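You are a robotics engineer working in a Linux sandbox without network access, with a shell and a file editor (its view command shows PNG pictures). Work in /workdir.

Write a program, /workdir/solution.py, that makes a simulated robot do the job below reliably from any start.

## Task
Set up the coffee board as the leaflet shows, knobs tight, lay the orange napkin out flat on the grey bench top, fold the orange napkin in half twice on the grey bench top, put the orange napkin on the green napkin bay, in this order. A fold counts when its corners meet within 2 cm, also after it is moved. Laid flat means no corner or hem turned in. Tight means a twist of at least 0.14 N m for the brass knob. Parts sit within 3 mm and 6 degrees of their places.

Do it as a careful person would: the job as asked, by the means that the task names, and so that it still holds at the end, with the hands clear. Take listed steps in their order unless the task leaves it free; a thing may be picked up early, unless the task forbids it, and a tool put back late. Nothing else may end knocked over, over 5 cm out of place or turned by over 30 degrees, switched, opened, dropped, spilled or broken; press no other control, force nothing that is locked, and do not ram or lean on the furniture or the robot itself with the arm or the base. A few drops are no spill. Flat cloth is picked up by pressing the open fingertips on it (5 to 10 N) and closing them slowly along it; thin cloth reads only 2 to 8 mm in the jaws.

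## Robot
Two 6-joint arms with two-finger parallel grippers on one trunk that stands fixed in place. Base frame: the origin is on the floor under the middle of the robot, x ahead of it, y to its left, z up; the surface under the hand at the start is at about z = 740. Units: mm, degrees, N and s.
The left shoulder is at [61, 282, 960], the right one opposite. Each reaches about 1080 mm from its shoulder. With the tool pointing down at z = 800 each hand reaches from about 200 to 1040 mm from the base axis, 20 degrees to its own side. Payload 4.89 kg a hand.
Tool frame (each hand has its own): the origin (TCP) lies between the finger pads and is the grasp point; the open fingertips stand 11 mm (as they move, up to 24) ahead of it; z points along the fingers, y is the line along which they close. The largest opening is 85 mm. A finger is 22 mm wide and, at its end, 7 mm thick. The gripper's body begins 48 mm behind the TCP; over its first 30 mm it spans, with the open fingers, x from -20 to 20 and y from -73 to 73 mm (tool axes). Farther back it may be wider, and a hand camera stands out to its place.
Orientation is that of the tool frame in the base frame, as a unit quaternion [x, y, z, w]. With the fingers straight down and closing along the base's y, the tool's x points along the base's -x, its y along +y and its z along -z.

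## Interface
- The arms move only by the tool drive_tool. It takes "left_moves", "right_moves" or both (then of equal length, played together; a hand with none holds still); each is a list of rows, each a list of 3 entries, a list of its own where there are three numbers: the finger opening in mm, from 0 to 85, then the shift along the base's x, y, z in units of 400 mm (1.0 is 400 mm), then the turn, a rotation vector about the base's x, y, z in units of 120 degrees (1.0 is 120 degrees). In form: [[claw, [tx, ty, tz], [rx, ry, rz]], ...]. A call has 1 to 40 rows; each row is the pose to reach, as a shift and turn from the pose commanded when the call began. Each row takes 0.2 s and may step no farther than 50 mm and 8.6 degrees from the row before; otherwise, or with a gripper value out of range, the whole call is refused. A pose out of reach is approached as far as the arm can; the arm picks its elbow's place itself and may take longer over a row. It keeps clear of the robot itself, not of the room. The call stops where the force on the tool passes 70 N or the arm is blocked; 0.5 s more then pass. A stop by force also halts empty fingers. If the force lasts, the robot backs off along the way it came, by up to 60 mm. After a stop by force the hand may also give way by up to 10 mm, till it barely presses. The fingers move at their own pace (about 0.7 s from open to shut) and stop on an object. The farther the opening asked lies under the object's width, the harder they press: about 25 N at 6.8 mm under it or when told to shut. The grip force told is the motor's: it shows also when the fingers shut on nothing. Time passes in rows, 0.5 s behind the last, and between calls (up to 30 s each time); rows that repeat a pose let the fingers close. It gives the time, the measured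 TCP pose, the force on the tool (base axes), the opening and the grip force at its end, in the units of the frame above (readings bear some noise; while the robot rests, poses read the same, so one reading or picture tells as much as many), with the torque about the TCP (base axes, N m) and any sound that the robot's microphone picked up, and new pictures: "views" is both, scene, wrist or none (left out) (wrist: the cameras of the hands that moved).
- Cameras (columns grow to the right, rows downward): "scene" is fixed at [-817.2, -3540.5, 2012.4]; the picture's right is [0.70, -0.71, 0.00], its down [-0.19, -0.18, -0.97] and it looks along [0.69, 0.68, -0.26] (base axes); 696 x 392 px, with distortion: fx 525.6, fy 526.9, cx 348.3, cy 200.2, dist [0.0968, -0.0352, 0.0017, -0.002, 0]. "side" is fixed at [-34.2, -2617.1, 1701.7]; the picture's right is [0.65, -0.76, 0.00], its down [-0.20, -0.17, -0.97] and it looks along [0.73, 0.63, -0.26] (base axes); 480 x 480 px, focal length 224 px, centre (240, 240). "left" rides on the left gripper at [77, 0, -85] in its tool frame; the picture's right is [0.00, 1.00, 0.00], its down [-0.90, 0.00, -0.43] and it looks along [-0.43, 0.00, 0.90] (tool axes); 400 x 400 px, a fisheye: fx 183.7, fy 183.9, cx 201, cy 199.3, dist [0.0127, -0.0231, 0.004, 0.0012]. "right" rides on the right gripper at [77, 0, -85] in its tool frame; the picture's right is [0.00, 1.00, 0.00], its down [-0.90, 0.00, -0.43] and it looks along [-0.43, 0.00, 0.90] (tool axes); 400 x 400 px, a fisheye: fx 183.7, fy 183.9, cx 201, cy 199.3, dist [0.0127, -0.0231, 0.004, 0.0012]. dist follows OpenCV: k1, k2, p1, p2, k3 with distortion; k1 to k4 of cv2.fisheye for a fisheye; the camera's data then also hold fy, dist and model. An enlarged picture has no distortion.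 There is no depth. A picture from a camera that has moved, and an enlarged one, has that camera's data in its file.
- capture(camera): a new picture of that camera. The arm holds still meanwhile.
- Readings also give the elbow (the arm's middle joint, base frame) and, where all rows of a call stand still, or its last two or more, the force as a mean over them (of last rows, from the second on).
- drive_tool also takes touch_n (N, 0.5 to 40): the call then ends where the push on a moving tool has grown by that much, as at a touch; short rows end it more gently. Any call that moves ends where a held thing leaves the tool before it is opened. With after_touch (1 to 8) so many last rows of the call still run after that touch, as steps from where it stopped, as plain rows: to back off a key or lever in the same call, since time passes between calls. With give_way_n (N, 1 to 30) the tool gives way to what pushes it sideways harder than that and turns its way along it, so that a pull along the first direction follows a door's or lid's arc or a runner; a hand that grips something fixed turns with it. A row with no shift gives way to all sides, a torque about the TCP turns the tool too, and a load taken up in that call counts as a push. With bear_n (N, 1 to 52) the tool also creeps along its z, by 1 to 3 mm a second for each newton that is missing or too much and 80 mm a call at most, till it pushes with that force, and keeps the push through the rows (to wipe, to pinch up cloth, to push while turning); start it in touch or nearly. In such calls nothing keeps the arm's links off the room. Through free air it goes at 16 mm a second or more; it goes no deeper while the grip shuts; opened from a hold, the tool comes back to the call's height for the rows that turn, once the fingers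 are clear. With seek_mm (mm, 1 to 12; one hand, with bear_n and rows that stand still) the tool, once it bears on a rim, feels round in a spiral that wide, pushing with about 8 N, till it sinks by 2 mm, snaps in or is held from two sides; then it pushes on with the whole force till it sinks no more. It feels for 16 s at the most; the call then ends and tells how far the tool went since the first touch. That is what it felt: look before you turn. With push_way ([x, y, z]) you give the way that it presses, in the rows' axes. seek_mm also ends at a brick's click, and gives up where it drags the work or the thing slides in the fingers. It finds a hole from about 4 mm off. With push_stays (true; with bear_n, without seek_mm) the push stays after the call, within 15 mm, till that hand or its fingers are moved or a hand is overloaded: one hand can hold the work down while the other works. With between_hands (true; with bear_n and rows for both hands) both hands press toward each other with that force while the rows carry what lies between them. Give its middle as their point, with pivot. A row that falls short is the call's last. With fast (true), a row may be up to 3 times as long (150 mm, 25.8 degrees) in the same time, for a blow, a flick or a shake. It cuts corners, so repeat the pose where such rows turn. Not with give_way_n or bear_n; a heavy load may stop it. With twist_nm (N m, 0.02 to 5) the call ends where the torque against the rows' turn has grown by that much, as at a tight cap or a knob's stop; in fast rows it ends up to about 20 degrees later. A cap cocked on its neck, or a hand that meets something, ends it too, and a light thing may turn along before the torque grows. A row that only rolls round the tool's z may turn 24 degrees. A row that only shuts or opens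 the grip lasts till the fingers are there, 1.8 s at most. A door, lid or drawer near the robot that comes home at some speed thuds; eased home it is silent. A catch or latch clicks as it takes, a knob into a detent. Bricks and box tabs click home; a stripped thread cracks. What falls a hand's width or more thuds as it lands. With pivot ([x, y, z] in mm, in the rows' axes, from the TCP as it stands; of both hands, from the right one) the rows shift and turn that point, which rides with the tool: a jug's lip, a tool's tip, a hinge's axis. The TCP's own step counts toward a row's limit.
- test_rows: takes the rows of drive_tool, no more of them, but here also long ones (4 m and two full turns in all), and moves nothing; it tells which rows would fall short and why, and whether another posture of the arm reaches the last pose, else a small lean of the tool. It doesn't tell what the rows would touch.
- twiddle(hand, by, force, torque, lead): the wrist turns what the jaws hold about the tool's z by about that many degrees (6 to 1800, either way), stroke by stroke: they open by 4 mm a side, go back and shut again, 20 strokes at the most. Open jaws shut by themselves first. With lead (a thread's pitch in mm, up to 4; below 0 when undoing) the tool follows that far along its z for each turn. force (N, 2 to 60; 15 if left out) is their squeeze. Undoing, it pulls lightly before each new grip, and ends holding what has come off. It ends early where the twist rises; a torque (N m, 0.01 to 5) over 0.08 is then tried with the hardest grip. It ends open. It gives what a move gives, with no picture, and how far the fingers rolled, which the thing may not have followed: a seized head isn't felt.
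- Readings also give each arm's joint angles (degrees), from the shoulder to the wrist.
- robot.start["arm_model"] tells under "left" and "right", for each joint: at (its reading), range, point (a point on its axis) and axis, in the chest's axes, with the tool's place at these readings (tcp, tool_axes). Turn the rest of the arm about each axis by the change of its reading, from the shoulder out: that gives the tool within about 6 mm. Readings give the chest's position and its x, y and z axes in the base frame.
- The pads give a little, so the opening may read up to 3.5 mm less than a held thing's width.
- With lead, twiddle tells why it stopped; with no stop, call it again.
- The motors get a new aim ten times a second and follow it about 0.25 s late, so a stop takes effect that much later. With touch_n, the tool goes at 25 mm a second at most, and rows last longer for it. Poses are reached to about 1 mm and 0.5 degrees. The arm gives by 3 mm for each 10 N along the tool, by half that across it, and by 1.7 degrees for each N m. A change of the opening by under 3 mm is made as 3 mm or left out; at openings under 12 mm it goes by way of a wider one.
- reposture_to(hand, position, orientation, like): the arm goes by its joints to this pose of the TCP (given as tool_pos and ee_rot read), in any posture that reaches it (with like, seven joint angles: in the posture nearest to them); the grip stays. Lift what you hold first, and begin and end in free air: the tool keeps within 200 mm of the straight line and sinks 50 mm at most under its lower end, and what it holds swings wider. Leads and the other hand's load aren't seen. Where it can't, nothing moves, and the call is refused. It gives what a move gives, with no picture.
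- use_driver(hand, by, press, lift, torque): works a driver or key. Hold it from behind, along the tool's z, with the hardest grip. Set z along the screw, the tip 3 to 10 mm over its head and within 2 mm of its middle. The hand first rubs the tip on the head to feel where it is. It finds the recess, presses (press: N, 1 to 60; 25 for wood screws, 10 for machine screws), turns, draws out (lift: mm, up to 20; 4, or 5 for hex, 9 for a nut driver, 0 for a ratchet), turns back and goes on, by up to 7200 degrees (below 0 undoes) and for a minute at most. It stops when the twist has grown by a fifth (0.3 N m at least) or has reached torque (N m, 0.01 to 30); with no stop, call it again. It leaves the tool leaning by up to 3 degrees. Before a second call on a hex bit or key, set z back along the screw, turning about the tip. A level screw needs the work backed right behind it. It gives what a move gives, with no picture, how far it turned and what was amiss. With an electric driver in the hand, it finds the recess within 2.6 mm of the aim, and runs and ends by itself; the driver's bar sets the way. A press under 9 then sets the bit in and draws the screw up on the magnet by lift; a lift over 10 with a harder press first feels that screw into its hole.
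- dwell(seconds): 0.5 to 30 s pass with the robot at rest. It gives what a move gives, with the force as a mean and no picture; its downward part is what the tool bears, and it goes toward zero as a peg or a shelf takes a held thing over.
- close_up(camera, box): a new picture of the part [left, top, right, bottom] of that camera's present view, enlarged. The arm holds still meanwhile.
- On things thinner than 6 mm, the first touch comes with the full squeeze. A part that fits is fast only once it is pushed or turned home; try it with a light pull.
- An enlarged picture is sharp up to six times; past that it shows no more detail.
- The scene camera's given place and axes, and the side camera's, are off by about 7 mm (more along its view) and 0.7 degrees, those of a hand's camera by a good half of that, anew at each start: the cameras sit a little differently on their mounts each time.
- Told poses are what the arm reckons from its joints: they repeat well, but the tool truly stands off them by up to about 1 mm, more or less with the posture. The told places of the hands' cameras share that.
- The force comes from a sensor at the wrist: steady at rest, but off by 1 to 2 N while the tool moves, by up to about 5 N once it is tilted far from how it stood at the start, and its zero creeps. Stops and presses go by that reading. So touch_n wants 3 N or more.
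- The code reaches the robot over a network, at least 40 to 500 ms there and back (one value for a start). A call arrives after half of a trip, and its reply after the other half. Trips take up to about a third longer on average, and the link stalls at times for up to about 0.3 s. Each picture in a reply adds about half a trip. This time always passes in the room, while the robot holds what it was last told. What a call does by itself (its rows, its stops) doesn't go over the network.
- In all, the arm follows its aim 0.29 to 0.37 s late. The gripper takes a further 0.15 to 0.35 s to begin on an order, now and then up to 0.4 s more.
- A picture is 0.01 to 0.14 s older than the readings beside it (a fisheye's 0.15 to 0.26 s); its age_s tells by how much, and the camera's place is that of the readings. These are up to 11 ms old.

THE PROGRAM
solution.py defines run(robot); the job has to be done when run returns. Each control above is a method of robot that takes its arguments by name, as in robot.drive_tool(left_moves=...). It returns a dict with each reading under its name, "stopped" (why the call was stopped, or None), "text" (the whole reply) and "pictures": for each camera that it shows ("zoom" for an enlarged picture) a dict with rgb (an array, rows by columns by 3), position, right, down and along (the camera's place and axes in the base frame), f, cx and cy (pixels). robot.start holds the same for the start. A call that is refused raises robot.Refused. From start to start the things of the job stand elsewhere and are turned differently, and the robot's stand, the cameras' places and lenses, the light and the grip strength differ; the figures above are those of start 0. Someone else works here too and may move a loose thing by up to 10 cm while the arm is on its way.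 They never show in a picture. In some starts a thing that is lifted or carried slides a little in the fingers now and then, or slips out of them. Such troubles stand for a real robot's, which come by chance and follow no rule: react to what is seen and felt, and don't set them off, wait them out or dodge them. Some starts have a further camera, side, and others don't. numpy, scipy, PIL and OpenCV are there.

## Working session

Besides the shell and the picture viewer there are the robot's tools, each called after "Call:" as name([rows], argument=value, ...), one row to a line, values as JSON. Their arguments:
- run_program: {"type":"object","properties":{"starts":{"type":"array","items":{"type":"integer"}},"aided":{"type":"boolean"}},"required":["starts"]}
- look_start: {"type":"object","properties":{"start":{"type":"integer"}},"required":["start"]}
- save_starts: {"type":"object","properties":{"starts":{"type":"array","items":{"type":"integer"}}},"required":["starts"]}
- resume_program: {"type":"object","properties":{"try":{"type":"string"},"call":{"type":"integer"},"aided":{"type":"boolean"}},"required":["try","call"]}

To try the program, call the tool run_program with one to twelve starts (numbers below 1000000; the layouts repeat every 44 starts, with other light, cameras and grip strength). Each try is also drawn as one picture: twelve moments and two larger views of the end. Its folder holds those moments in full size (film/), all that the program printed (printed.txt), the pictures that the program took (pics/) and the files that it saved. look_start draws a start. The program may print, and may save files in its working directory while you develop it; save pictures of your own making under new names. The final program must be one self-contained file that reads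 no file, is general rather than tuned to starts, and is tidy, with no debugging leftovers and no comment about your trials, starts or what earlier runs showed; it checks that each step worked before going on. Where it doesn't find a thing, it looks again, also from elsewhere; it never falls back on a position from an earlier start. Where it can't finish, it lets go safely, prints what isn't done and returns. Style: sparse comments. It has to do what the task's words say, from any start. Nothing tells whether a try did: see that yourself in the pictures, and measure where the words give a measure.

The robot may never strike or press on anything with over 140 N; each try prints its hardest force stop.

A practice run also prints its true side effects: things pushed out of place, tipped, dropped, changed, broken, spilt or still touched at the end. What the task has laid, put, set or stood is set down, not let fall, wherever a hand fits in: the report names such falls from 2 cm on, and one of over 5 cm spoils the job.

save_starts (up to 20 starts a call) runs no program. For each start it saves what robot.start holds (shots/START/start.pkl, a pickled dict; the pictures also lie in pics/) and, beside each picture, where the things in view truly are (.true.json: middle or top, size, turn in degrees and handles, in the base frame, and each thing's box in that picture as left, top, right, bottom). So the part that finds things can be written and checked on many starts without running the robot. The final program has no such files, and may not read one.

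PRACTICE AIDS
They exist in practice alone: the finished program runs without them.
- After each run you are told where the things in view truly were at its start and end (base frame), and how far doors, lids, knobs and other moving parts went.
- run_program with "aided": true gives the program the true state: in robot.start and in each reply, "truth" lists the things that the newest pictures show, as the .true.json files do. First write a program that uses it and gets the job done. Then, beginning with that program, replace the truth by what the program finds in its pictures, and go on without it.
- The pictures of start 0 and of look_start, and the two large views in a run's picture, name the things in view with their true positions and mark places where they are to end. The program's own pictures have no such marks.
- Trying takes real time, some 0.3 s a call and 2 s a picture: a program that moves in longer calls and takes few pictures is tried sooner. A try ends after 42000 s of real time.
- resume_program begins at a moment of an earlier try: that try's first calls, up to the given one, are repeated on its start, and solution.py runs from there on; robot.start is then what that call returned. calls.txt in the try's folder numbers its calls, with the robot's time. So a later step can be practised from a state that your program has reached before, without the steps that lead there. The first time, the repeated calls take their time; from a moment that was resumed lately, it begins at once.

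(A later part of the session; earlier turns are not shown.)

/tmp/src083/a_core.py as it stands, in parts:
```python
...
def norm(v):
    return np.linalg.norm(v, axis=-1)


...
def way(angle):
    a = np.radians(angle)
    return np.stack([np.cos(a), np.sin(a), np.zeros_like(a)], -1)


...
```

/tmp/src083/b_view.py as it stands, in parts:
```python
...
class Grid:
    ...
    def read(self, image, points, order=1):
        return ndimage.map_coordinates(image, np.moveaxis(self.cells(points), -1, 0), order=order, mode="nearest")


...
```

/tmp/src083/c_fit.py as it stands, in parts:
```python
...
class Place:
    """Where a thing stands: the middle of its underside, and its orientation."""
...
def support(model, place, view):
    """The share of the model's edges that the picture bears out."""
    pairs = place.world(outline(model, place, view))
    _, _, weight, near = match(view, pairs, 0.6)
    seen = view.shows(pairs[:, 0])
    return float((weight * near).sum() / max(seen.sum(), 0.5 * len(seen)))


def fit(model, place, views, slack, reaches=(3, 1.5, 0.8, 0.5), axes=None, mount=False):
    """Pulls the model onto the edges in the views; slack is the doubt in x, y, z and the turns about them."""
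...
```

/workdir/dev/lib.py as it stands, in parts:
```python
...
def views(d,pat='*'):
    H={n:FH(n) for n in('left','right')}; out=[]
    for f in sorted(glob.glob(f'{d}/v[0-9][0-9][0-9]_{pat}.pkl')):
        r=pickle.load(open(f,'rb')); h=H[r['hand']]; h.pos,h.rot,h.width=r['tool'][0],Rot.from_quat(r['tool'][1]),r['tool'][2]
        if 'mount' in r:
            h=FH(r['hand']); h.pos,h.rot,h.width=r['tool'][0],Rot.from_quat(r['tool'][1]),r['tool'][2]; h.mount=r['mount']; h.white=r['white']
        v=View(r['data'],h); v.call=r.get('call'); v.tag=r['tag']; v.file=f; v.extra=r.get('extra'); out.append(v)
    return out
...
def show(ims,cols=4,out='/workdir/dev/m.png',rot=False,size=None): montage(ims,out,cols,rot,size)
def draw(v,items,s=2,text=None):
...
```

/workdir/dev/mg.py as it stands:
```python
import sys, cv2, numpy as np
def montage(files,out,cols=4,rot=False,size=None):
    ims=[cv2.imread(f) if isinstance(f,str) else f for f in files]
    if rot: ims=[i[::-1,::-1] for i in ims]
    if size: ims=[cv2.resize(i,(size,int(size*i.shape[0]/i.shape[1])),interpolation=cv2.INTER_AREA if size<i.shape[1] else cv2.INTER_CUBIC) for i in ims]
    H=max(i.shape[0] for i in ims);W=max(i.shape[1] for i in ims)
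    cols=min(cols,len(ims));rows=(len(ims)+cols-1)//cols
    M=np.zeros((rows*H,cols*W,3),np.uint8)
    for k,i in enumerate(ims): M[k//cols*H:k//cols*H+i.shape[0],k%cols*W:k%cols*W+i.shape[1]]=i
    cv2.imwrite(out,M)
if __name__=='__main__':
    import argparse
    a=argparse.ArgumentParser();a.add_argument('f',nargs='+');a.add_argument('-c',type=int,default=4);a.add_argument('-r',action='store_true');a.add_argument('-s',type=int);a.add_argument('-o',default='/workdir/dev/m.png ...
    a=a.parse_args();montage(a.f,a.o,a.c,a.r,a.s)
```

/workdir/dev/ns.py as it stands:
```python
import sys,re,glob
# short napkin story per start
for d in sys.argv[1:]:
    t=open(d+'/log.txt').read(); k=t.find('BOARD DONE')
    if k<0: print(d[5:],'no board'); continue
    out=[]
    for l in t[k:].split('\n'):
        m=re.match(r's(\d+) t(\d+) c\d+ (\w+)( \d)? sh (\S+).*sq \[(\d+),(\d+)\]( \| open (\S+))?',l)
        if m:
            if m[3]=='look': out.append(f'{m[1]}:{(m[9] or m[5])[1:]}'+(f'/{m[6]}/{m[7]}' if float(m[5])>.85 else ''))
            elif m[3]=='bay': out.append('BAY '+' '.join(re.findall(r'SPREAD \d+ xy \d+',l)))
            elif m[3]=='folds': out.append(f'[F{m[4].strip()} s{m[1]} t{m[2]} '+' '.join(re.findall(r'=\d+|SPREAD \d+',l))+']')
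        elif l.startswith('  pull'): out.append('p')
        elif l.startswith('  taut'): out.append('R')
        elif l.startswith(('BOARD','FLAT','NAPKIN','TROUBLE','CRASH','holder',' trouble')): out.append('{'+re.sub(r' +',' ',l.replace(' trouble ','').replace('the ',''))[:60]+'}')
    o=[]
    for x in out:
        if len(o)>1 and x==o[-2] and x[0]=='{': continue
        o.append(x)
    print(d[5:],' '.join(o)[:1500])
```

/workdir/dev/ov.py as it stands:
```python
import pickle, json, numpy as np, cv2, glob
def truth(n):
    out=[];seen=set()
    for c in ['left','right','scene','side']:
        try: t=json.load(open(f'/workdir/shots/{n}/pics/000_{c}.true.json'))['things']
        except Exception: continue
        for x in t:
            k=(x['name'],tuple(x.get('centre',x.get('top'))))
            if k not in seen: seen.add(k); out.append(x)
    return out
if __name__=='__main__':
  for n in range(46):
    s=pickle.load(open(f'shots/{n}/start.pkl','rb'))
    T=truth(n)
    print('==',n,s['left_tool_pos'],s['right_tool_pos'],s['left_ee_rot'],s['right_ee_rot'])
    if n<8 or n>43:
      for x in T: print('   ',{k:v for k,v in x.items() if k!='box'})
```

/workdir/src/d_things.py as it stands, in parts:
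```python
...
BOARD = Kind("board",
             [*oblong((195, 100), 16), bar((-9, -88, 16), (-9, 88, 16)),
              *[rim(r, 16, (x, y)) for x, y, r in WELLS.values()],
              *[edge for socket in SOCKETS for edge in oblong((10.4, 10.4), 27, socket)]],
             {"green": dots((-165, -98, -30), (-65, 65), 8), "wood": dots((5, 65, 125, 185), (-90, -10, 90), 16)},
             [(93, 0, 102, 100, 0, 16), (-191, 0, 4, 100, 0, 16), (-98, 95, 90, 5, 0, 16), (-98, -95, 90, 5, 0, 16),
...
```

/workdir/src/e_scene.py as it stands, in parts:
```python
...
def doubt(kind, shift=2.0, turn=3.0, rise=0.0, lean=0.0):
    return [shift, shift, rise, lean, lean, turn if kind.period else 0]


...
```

```bash
cd /workdir; cat src/c_fit.py src/b_view.py
```

```text
# ---------------------------------------------------------------- edge models

class Place:
    """Where a thing stands: the middle of its underside, and its orientation."""

    def __init__(self, pos, rot=0.0):
        self.pos, self.rot = np.array(pos, float), rot if isinstance(rot, Rot) else spin(rot)

    @property
    def yaw(self):
        return wrap(heading(self.rot.apply([0, 1, 0])) - 90)

    @property
    def axis(self):
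        return self.rot.apply(UP)

    @property
    def lean(self):
        return np.degrees(np.arccos(np.clip(self.axis[2], -1, 1)))

    def tilt(self, yaw):
        """The tilt at which a hand with this yaw points from the thing's top to its foot."""
        return np.degrees(np.arctan2(-self.axis @ way(yaw), self.axis[2]))

    def world(self, points):
        return np.asarray(points, float) @ self.rot.as_matrix().T + self.pos

    def local(self, points):
        return (np.asarray(points, float) - self.pos) @ self.rot.as_matrix()

    def __mul__(self, inner):
        return Place(self.world(inner.pos), self.rot * inner.rot)

    def inverse(self):
        return Place(self.local(np.zeros(3)), self.rot.inv())


def faced(points, along, *faces):
    """Edge points with their direction, seen wherever one of the adjoining faces is."""
    pairs = np.stack([points, points + 0.5 * unit(along)], 1)
    return lambda eye: pairs[np.any([(unit(eye - points) * face).sum(-1) > 0.08 for face in faces], 0)]


def rim(radius, z, centre=(0, 0), wall=0):
    """A level circle; with wall, only where the outer (1) or inner (-1) wall above it shows."""
    angles = np.linspace(0, 360, int(np.clip(2.2 * radius, 12, 48)), endpoint=False)
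    return faced(at(centre, z) + radius * way(angles), way(angles + 90), wall * way(angles) if wall else UP)


def bar(a, b, *faces):
    a, b = np.array(a, float), np.array(b, float)
    count = int(np.clip(norm(b - a) / 3, 5, 24))
    return faced(a + np.outer((np.arange(count) + 0.7) / (count + 0.4), b - a), b - a, *(faces or [UP]))


def oblong(half, z, centre=(0, 0), foot=None):
    """A level rectangle; with foot, also the block's edges down to that height."""
    corners = [at(np.multiply(half, signs) + centre, z) for signs in ((1, -1), (1, 1), (-1, 1), (-1, -1))]
    edges = []
    for k, corner in enumerate(corners):
        after = corners[(k + 1) % 4]
        edges.append(bar(corner, after))
        if foot is not None:
            edges.append(bar(corner, at(corner, foot), way(90 * k), way(90 * k - 90)))
        if foot == 0:
            edges.append(bar(at(corner, 0), at(after, 0), way(90 * k)))
    return edges


def flank(r0, z0, r1, z1):
    """The two outlines of a cone or cylinder."""
    def seen(eye):
        cosine = (r0 + (r1 - r0) / (z1 - z0) * (eye[2] - z0)) / norm(eye[:2])
        if abs(cosine) > 0.9:
            return np.zeros((0, 2, 3))
        sides = [way(heading(eye) + sign * np.degrees(np.arccos(cosine))) for sign in (1, -1)]
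        return np.concatenate([bar(r0 * s + z0 * UP, r1 * s + z1 * UP, unit(eye))(eye) for s in sides])
    return seen


def tube(a, b, radius):
    def seen(eye):
        side = radius * unit(np.cross(np.subtract(b, a), eye - a))
        return np.concatenate([bar(a + s, b + s, unit(eye - a))(eye) for s in (side, -side)])
    return seen


def lathe(profile, mark):
    """The edges of a turned thing from any side; the profile runs from the foot up, and mark is a further circle."""
    radii, heights = np.array(profile, float).T
    circles = [rim(*circle)(1e4 * UP) for circle in (*profile, mark)]
    walls = [flank(*low, *high) for low, high in zip(profile, profile[1:]) if high[1] - low[1] > 8]

    def seen(eye):
        pairs = np.concatenate(circles + [wall(eye) for wall in walls])
        sight = pairs[:, :1] + unit(eye - pairs[:, :1]) * np.arange(1.5, 80, 1.5)[:, None]
        return pairs[(norm(sight[..., :2]) > np.interp(sight[..., 2], heights, radii, 0, 0) - 0.2).all(1)]
    return seen


def mouth(radius, z):
    """A circle on a thing's top or foot, where that end is in full view."""
    pairs = rim(radius, z)(1e4 * UP)
    return lambda eye: pairs if unit(eye - z * UP)[2] * np.sign(z - 1) > 0.25 else pairs[:0]


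def outline(model, place, view):
    eye = place.local(view.eye)
    pairs = np.concatenate([edge(eye) for edge in model])
    return pairs if len(pairs) else np.array([[eye, eye + UP]]) * 2


def edge_profiles(view, pairs, reach):
    """Edge strength across each projected model edge, from reach (mm) before it to reach after it."""
    pixels = view.project(pairs)
    along = unit(pixels[:, 1] - pixels[:, 0])
    across, pixels = along[:, ::-1] * [1, -1], pixels[:, 0]
    scale = view.focal[0] / np.median(norm(pairs[:, 0] - view.eye))
    half = int(np.ceil(max(reach * scale, 1.5))) + 4
    steps = np.arange(-half, half + 1.0)
    line = pixels[:, None] + steps[:, None] * across[:, None]
    colours = np.mean([view.sample(line + k * along[:, None]) for k in (-2, -1, 0, 1, 2)], 0)
    slope = norm(ndimage.gaussian_filter1d(colours, 1.0, axis=1, order=1))
    strength = slope / (norm(colours).mean(1, keepdims=True) + 60)
    return pixels, across, steps[3:-3], strength[:, 3:-3], scale


def match(view, pairs, reach):
    """For each model edge point the picture's nearest strong edge, and a weight."""
    pixels, across, steps, strength, scale = edge_profiles(view, pairs, reach)
    before, here, after = strength[:, :-2], strength[:, 1:-1], strength[:, 2:]
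    merit = np.sqrt(here) * (here >= before) * (here > after) * np.exp(-0.8 * (steps[1:-1] / steps[-1]) ** 2)
    pick = np.arange(len(pairs)), merit.argmax(1)
    offset = steps[1:-1][pick[1]] + ((after - before) / np.maximum(2 * (2 * here - before - after), 1e-9))[pick]
    weight = np.clip(here[pick] / 0.02 - 0.3, 0, 1) * (merit[pick] > 0) * view.shows(pairs[:, 0])
    offset = np.where(weight > 0, offset, 0)
    return pixels + offset[:, None] * across, across, weight, np.abs(offset) < max(1.0, 0.4 * scale)


def support(model, place, view):
    """The share of the model's edges that the picture bears out."""
    pairs = place.world(outline(model, place, view))
    _, _, weight, near = match(view, pairs, 0.6)
    seen = view.shows(pairs[:, 0])
    return float((weight * near).sum() / max(seen.sum(), 0.5 * len(seen)))


def fit(model, place, views, slack, reaches=(3, 1.5, 0.8, 0.5), axes=None, mount=False):
    """Pulls the model onto the edges in the views; slack is the doubt in x, y, z and the turns about them."""
    axes = axes or Place(place.pos)
    hand = views[0].hand
    slack = np.r_[slack, [3, 3, 3, 0.5, 0.5, 0.5] if mount else np.zeros(6)]
    free, change = np.flatnonzero(slack), np.zeros(12)

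    def moved(change):
        for view in views if mount else ():
            view.mounted(change[6:])
        return axes * Place(change[:3], Rot.from_rotvec(change[3:6], degrees=True)) * axes.inverse() * place

    def misses(change):
        trial = moved(change)
        return np.concatenate([((view.project(trial.world(pairs[:, 0])) - found[0]) * found[1]).sum(1)
                               for view, pairs, found in zip(views, edges, matches)])

    change[6:] = hand.mount
    for reach in reaches:
        trial = moved(change)
        edges = [outline(model, trial, view) for view in views]
        matches = [match(view, trial.world(pairs), reach) for view, pairs in zip(views, edges)]
        sure = np.concatenate([found[2] for found in matches])
        width = np.concatenate([np.full(len(pairs), max(0.5, 0.3 * reach * view.focal[0] / norm(trial.pos - view.eye)))
                                for view, pairs in zip(views, edges)])
        start = misses(change)
        slopes = np.column_stack([(misses(change + 0.01 * np.eye(12)[k]) - start) / 0.01 for k in free])
        step = np.zeros(len(free))
        for _ in range(6):
            weight = sure / (1 + ((start + slopes @ step) / width) ** 2) / (4 * width ** 2)
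            step = -np.linalg.solve(slopes.T @ (slopes * weight[:, None]) + np.diag(slack[free] ** -2.0),
                                    slopes.T @ (weight * start) + change[free] / slack[free] ** 2)
        change[free] += step
    if mount:
        hand.mount = change[6:]
    return moved(change)


# ---------------------------------------------------------------- pictures

class View:
    """A hand camera's picture, with the camera's place corrected by the measured mount error."""

    def __init__(self, picture, hand):
        self.data, self.hand = picture, hand
        self.rgb = np.asarray(picture["rgb"], np.float32)
        self.told = np.column_stack([picture[k] for k in ("right", "down", "along")])
        self.focal = np.array([picture["f"], picture.get("fy", picture["f"])])
        self.middle = np.array([picture["cx"], picture["cy"]]) - 0.5
        self.lens = picture["dist"] if picture.get("model") == "fisheye" else None
        self.tool = (hand.pos, hand.rot, hand.width)
        self.mounted(hand.mount)

    def mounted(self, mount):
        self.eye = np.asarray(self.data["position"], float) + self.told @ mount[:3]
        self.axes = self.told @ Rot.from_rotvec(mount[3:], degrees=True).as_matrix()

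    def bulge(self, angle):
        return 1 + sum(k * angle ** (2 * i + 2) for i, k in enumerate(self.lens))

    def project(self, points):
        local = (np.asarray(points, float) - self.eye) @ self.axes
        if self.lens is None:
            flat = local[..., :2] / np.maximum(local[..., 2:], 1e-3)
        else:
            radius = norm(local[..., :2]) + 1e-9
            angle = np.minimum(np.arctan2(radius, local[..., 2]), 1.5)
            flat = local[..., :2] * (angle * self.bulge(angle) / radius)[..., None]
        return flat * self.focal + self.middle

    def rays(self, pixels):
        flat = (np.asarray(pixels, float) - self.middle) / self.focal
        depth = np.ones(flat.shape[:-1])
        if self.lens is not None:
            radius = angle = norm(flat) + 1e-9
            for _ in range(6):
                angle = radius / self.bulge(angle)
            flat, depth = flat * (np.sin(angle) / radius)[..., None], np.cos(angle)
        return unit(np.concatenate([flat, depth[..., None]], -1) @ self.axes.T)

    def lift(self, pixels, z):
        rays = self.rays(pixels)
        return self.eye + rays * ((z - self.eye[2]) / np.minimum(rays[..., 2], -1e-3))[..., None]

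    def sample(self, pixels, image=None):
        grid = np.asarray(pixels, np.float32)
        flat = grid.reshape(grid.shape[0], -1, 2)
        image = self.rgb if image is None else image
        out = cv2.remap(image, flat[..., 0], flat[..., 1], cv2.INTER_LINEAR, borderMode=cv2.BORDER_REPLICATE)
        return out.reshape(grid.shape[:-1] + image.shape[2:])

    def inside(self, pixels, margin=2):
        size = np.array(self.rgb.shape[1::-1])
        ok = ((pixels >= margin) & (pixels <= size - 1 - margin)).all(-1)
        return ok if self.lens is None else ok & (norm(pixels - self.middle) < 0.48 * size[0])

    def shows(self, points):
        """Whether points are in the picture and not behind the hand's own fingers."""
        pos, rot, opening = self.tool
        eye, local = (self.eye - pos) @ rot.as_matrix(), (points - pos) @ rot.as_matrix()
        seen = self.inside(self.project(points), 4)
        between = (np.abs(local) < (25, min(opening / 2 + 1, 9), 45)).all(-1)
        for x in (12, 0, -12):
            cut = eye + (local - eye) * ((eye[0] - x) / np.maximum(eye[0] - local[..., 0], 1e-3))[..., None]
            out, back = np.abs(cut[..., 1]) - opening / 2, tip(opening) - cut[..., 2]
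            finger = (back > -2) & (out > -1.5 - np.maximum(back - 38, 0)) & (out < np.clip(back, 15, 36))
            seen &= between | (local[..., 0] > x) | ~(finger | (cut[..., 2] < -40))
        return seen

    def tones(self, points):
        """Lightness, redness and blueness as logarithms, against the bench's own colour."""
        colour = np.log((self.sample(self.project(points)) / self.hand.white + 0.04) / 1.04)
        return np.stack([colour.mean(-1), colour[..., 0] - colour[..., 1], colour[..., 2] - colour[..., 1]], -1)


class Grid:
    """A level raster over the bench: rows run along x, columns along y."""

    def __init__(self, low, high, pitch):
        self.low, self.pitch = np.array(low[:2], float), pitch
        self.shape = tuple(np.ceil((np.array(high[:2]) - self.low) / pitch).astype(int) + 1)

    @classmethod
    def around(cls, centre, reach, pitch):
        return cls(np.array(centre[:2]) - reach, np.array(centre[:2]) + reach, pitch)

    def points(self, z):
        cells = np.stack(np.meshgrid(*map(np.arange, self.shape), indexing="ij"), -1)
        return self.place(cells, z)

    def place(self, cells, z):
        xy = self.low + np.asarray(cells, float) * self.pitch
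        return np.concatenate([xy, np.full(xy.shape[:-1] + (1,), z)], -1)

    def cells(self, points):
        return (np.asarray(points, float)[..., :2] - self.low) / self.pitch

    def read(self, image, points, order=1):
        return ndimage.map_coordinates(image, np.moveaxis(self.cells(points), -1, 0), order=order, mode="nearest")


TONES = {
    "wood": ((-1.3, 0.2), (0.05, 0.42), (-0.95, -0.28)),
    "green": ((-3.0, -0.7), (-0.9, -0.18), (-0.5, 0.0)),
    "brown": ((-3.0, -0.8), (0.28, 0.7), (-0.62, -0.15)),
    "brass": ((-2.6, 0.2), (0.0, 0.85), (-2.2, -0.66)),
    "gleam": ((-3.0, 0.4), (-0.02, 0.6), (-2.2, -0.35)),
    "red": ((-2.2, -0.2), (0.55, 1.8), (-0.42, 0.15)),
    "orange": ((-2.4, 0.3), (0.27, 1.3), (-1.1, -0.2)),
    "blue": ((-1.3, 0.0), (-0.7, -0.13), (0.04, 0.4)),
    "black": ((-3.3, -0.8), (-0.1, 0.22), (-0.2, 0.12)),
    "dark": ((-3.0, -0.45), (0.03, 0.7), (-0.62, 0.0)),
    "dim": ((-1.4, -0.35), (-0.1, 0.15), (-0.17, 0.08)),
    "pale": ((-0.5, 0.4), (-0.08, 0.1), (-0.1, 0.12)),
    "grey": ((-3.0, 0.6), (-0.12, 0.13), (-0.2, 0.15)),
    "plain": ((-1.3, 0.4), (-0.1, 0.13), (-0.2, 0.12)),
    "light": ((-0.9, 0.4), (-0.1, 0.4), (-0.95, 0.12)),
}


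def likeness(tones, name):
    low, high = np.array(TONES[name]).T
    beyond = (np.maximum(low - tones, tones - high) / [0.3, 0.07, 0.07]).max(-1)
    if name == "gleam":  # yellower than the napkin
        beyond = np.maximum(beyond, (tones[..., 1] + tones[..., 2] + 0.15) / 0.07)
    return np.clip(1 - beyond, 0, 1)


def balance(view):
    """Takes the bench's colour from a wide picture."""
    points = Grid((520, -300), (950, 700), 6).points(BENCH)
    colours = view.sample(view.project(points))[view.shows(points)]
    view.hand.white = np.median(colours[colours.min(1) >= np.percentile(colours.min(1), 45)], 0)


def picture(hand):
    return View(hand.bot.call("capture", camera=hand.name)["pictures"][hand.name], hand)


def close_up(hand, points):
    """An enlarged picture that takes in the given points."""
    start = hand.bot.robot.start
    first = start["pictures"][hand.name]
    carry = hand.rot * Rot.from_quat(start[hand.name + "_ee_rot"]).inv()
    data = dict(first, position=hand.pos + carry.apply(first["position"] - np.array(start[hand.name + "_tool_pos"])),
                **{k: carry.apply(first[k]) for k in ("right", "down", "along")})
    wide = View(data, hand)
    pixels = wide.project(np.reshape(points, (-1, 3)))
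    centre, half = (pixels.min(0) + pixels.max(0)) / 2, max(np.ptp(pixels, axis=0).max() / 2 + 2, 16)
    box = np.clip(np.r_[centre - half, centre + half], 0, wide.rgb.shape[0]).round().astype(int)
    if min(box[2:] - box[:2]) < 12:
        raise Trouble("the place to look at is out of the camera's view")
    return View(hand.bot.call("close_up", camera=hand.name, box=box.tolist())["pictures"]["zoom"], hand)


def dots(xs, ys, z):
    return [(x, y, z) for x in xs for y in ys]


def ring(centre, radius, count=12):
    return np.asarray(centre, float) + radius * way(np.arange(count) * 360.0 / count)
```

```bash
cd /workdir; cat > /tmp/t.py <<'E'
exec(open('/workdir/dev/lib.py').read())
vs=views('runs/085_start147','board')
ims=[]
for v in vs:
    pl=Place(v.extra[0],Rot.from_quat(v.extra[1])); s=support(BOARD.edges,pl,v)
    if s<0.4: ims.append(draw(v,[(BOARD.edges,pl)],1,f'{os.path.basename(v.file)[1:4]} {s:.2f}'))
print(len(ims), ims[0].shape)
show(ims[:3],3)
E
python3 /tmp/t.py; grep -n "BOARD" src/d_things.py; grep -h -B6 "^ board.* 0\.[34][0-9]*$" runs/085_start*/log.txt | grep "^route\|^ board.* 0\.[34][0-9]*$" | head -70
```

```text
15 (400, 400, 3)
44:BOARD = Kind("board",
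84:COUNTS = {BOARD: 1, LEAFLET: 1, HOLDER: 1, BRIDGE: 1, FILTER: 1, MUG: 1, GLASS: 1, DRIPPER: 1, LID: 1, MILK: 1, SUGAR: 1,
route sugar pot left [-15.   0.] [-46.93   0.  ]  [641.18 292.1  748.  ] 0
 board [-0.38  0.73  0.23] 0.22 0.01 0.41
route glass left [0. 0.] [58.07  0.  ]  [636.93 166.17 748.  ] 0
 board [-0.13 -0.12  0.3 ] 0.09 0.02 0.45
route sugar pot left [0. 0.] [-46.12   0.  ]  [663.25 283.13 748.  ] 0
 board [0.26 0.96 0.12] 0.3 0.08 0.38
route glass left [-60.   0.] [58.88  0.  ]  [660.78 157.15 748.  ] 0
 board [-0.27  0.    0.23] -0.02 0.05 0.42
route sugar pot left [15.  0.] [-42.17   0.  ]  [692.98 365.52 748.  ] 0
 board [0.5  1.35 0.09] 0.22 0.02 0.43
route glass left [-60.   0.] [62.83  0.  ]  [699.2  239.67 748.  ] 0
 board [1.2  0.2  0.11] 0.03 0.05 0.42
 board [ 1.42  0.4  -0.2 ] 0.02 0.05 0.35
route glass left [3.13 0.  ] [62.86  0.  ]  [700.17 240.71 748.  ] 0
 board [ 0.47 -0.86  0.19] -0.01 0.04 0.43
 board [ 0.51 -0.73  0.19] -0.03 0.05 0.41
route sugar pot left [-30.   0.] [-45.5   0. ]  [725.11 218.42 748.  ] 0
 board [-0.33 -0.13  0.33] 0.05 0.02 0.45
route glass left [30.  0.] [59.5  0. ]  [724.    92.42 748.  ] 0
 board [ 0.49  0.06 -0.13] -0.01 0.05 0.44
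 board [ 0.45 -0.04  0.01] -0.05 0.05 0.43
route sugar pot left [0. 0.] [-46.44   0.  ]  [656.92 419.12 748.  ] 0
 board [0.25 0.51 0.14] 0.14 0.01 0.37
route glass left [0. 0.] [58.56  0.  ]  [653.76 293.16 748.  ] 0
 board [-0.23  0.14  0.29] 0.04 0.04 0.46
route sugar pot left [15.  0.] [-47.81   0.  ]  [700.62 350.29 748.  ] 0
 board [ 0.55 -0.19 -0.33] 0.17 0.01 0.4
route glass left [-75.   0.] [57.19  0.  ]  [694.44 224.44 748.  ] 0
 board [ 0.24 -0.23  0.09] 0.01 0.03 0.45
route sugar pot left [-15.   0.] [-46.87   0.  ]  [694.8  362.44 748.  ] 0
 board [-0.08  1.58  0.38] 0.21 0.03 0.4
route glass left [0. 0.] [58.34  0.  ]  [691.17 237.86 748.  ] 0
 board [ 0.68 -1.29  0.11] -0.22 0.05 0.41
route sugar pot left [0. 0.] [-45.83   0.  ]  [664.93 188.27 748.  ] 0
 board [-0.49  0.61  0.18] 0.18 0.03 0.45
route glass left [0. 0.] [59.17  0.  ]  [663.1   62.28 748.  ] 0
 board [-0.44  0.04  0.1 ] -0.02 0.03 0.46
route lid left [0. 0.] [-75.83   0.  ]  [664.93 188.27 781.7 ] 0
 board [-0.41  0.22  0.08] -0.16 0.08 0.49
route sugar pot left [0. 0.] [-43.17   0.  ]  [654.12 291.34 748.  ] 0
 board [0.34 0.93 0.79] 0.17 0.07 0.43
route glass left [-30.   0.] [61.83  0.  ]  [658.16 165.41 748.  ] 0
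 board [ 0.97 -0.11  0.42] -0.32 0.03 0.35
route sugar pot left [0. 0.] [-44.51   0.  ]  [708.12 380.23 748.  ] 0
 board [-0.49  0.96  0.33] 0.09 0.06 0.35
route glass left [-30.   0.] [60.49  0.  ]  [709.2  254.23 748.  ] 0
 board [-1.2   0.35  0.26] 0.09 0.04 0.33
route glass left [15.53  0.  ] [60.42  0.  ]  [708.82 255.23 748.  ] 0
 board [ 0.19 -0.79  0.19] -0.18 0.06 0.33
route glass left [0.98 0.  ] [60.43  0.  ]  [708.95 255.26 748.  ] 0
 board [ 0.22 -0.69  0.05] -0.14 0.04 0.34
route glass left [0.73 0.  ] [60.43  0.  ]  [708.82 255.33 748.  ] 0
 board [ 0.01 -0.83 -0.  ] -0.1 0.05 0.3
route glass left [0.13 0.  ] [60.45  0.  ]  [709.14 255.35 748.  ] 0
 board [ 0.13 -0.76  0.09] -0.1 0.05 0.35
route glass left [0.16 0.  ] [60.44  0.  ]  [709.04 255.19 748.  ] 0
 board [ 0.21 -0.86  0.3 ] -0.2 0.06 0.31
route glass left [0.3 0. ] [60.43  0.  ]  [709.   255.55 748.  ] 0
 board [ 0.12 -1.14  0.12] -0.17 0.05 0.34
route glass left [0.52 0.  ] [60.44  0.  ]  [708.92 255.43 748.  ] 0
 board [ 0.32 -1.03  0.07] -0.2 0.05 0.34
route glass left [0.2 0. ] [60.43  0.  ]  [709.16 255.35 748.  ] 0
 board [ 0.31 -0.81  0.17] -0.19 0.05 0.32
route glass left [0.01 0.  ] [60.44  0.  ]  [709.02 255.31 748.  ] 0
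 board [ 0.08 -0.74  0.14] -0.16 0.05 0.33
route glass left [0.57 0.  ] [60.45  0.  ]  [708.78 255.31 748.  ] 0
 board [ 0.57 -0.79  0.29] -0.18 0.05 0.34
route glass left [-0.21  0.  ] [60.46  0.  ]  [708.89 255.41 748.  ] 0
 board [ 0.41 -0.83  0.12] -0.15 0.04 0.35
route glass left [0.7 0. ] [60.48  0.  ]  [709.04 255.45 748.  ] 0
```

View /workdir/dev/m.png

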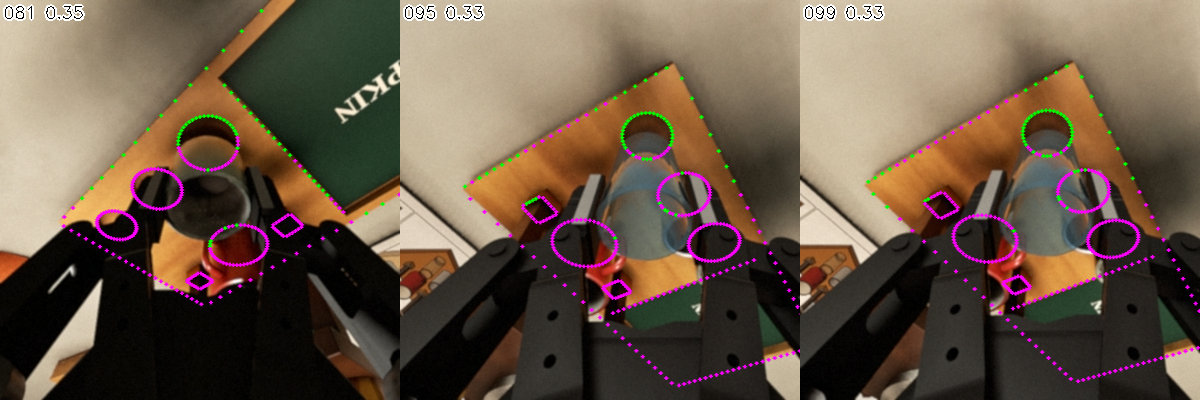

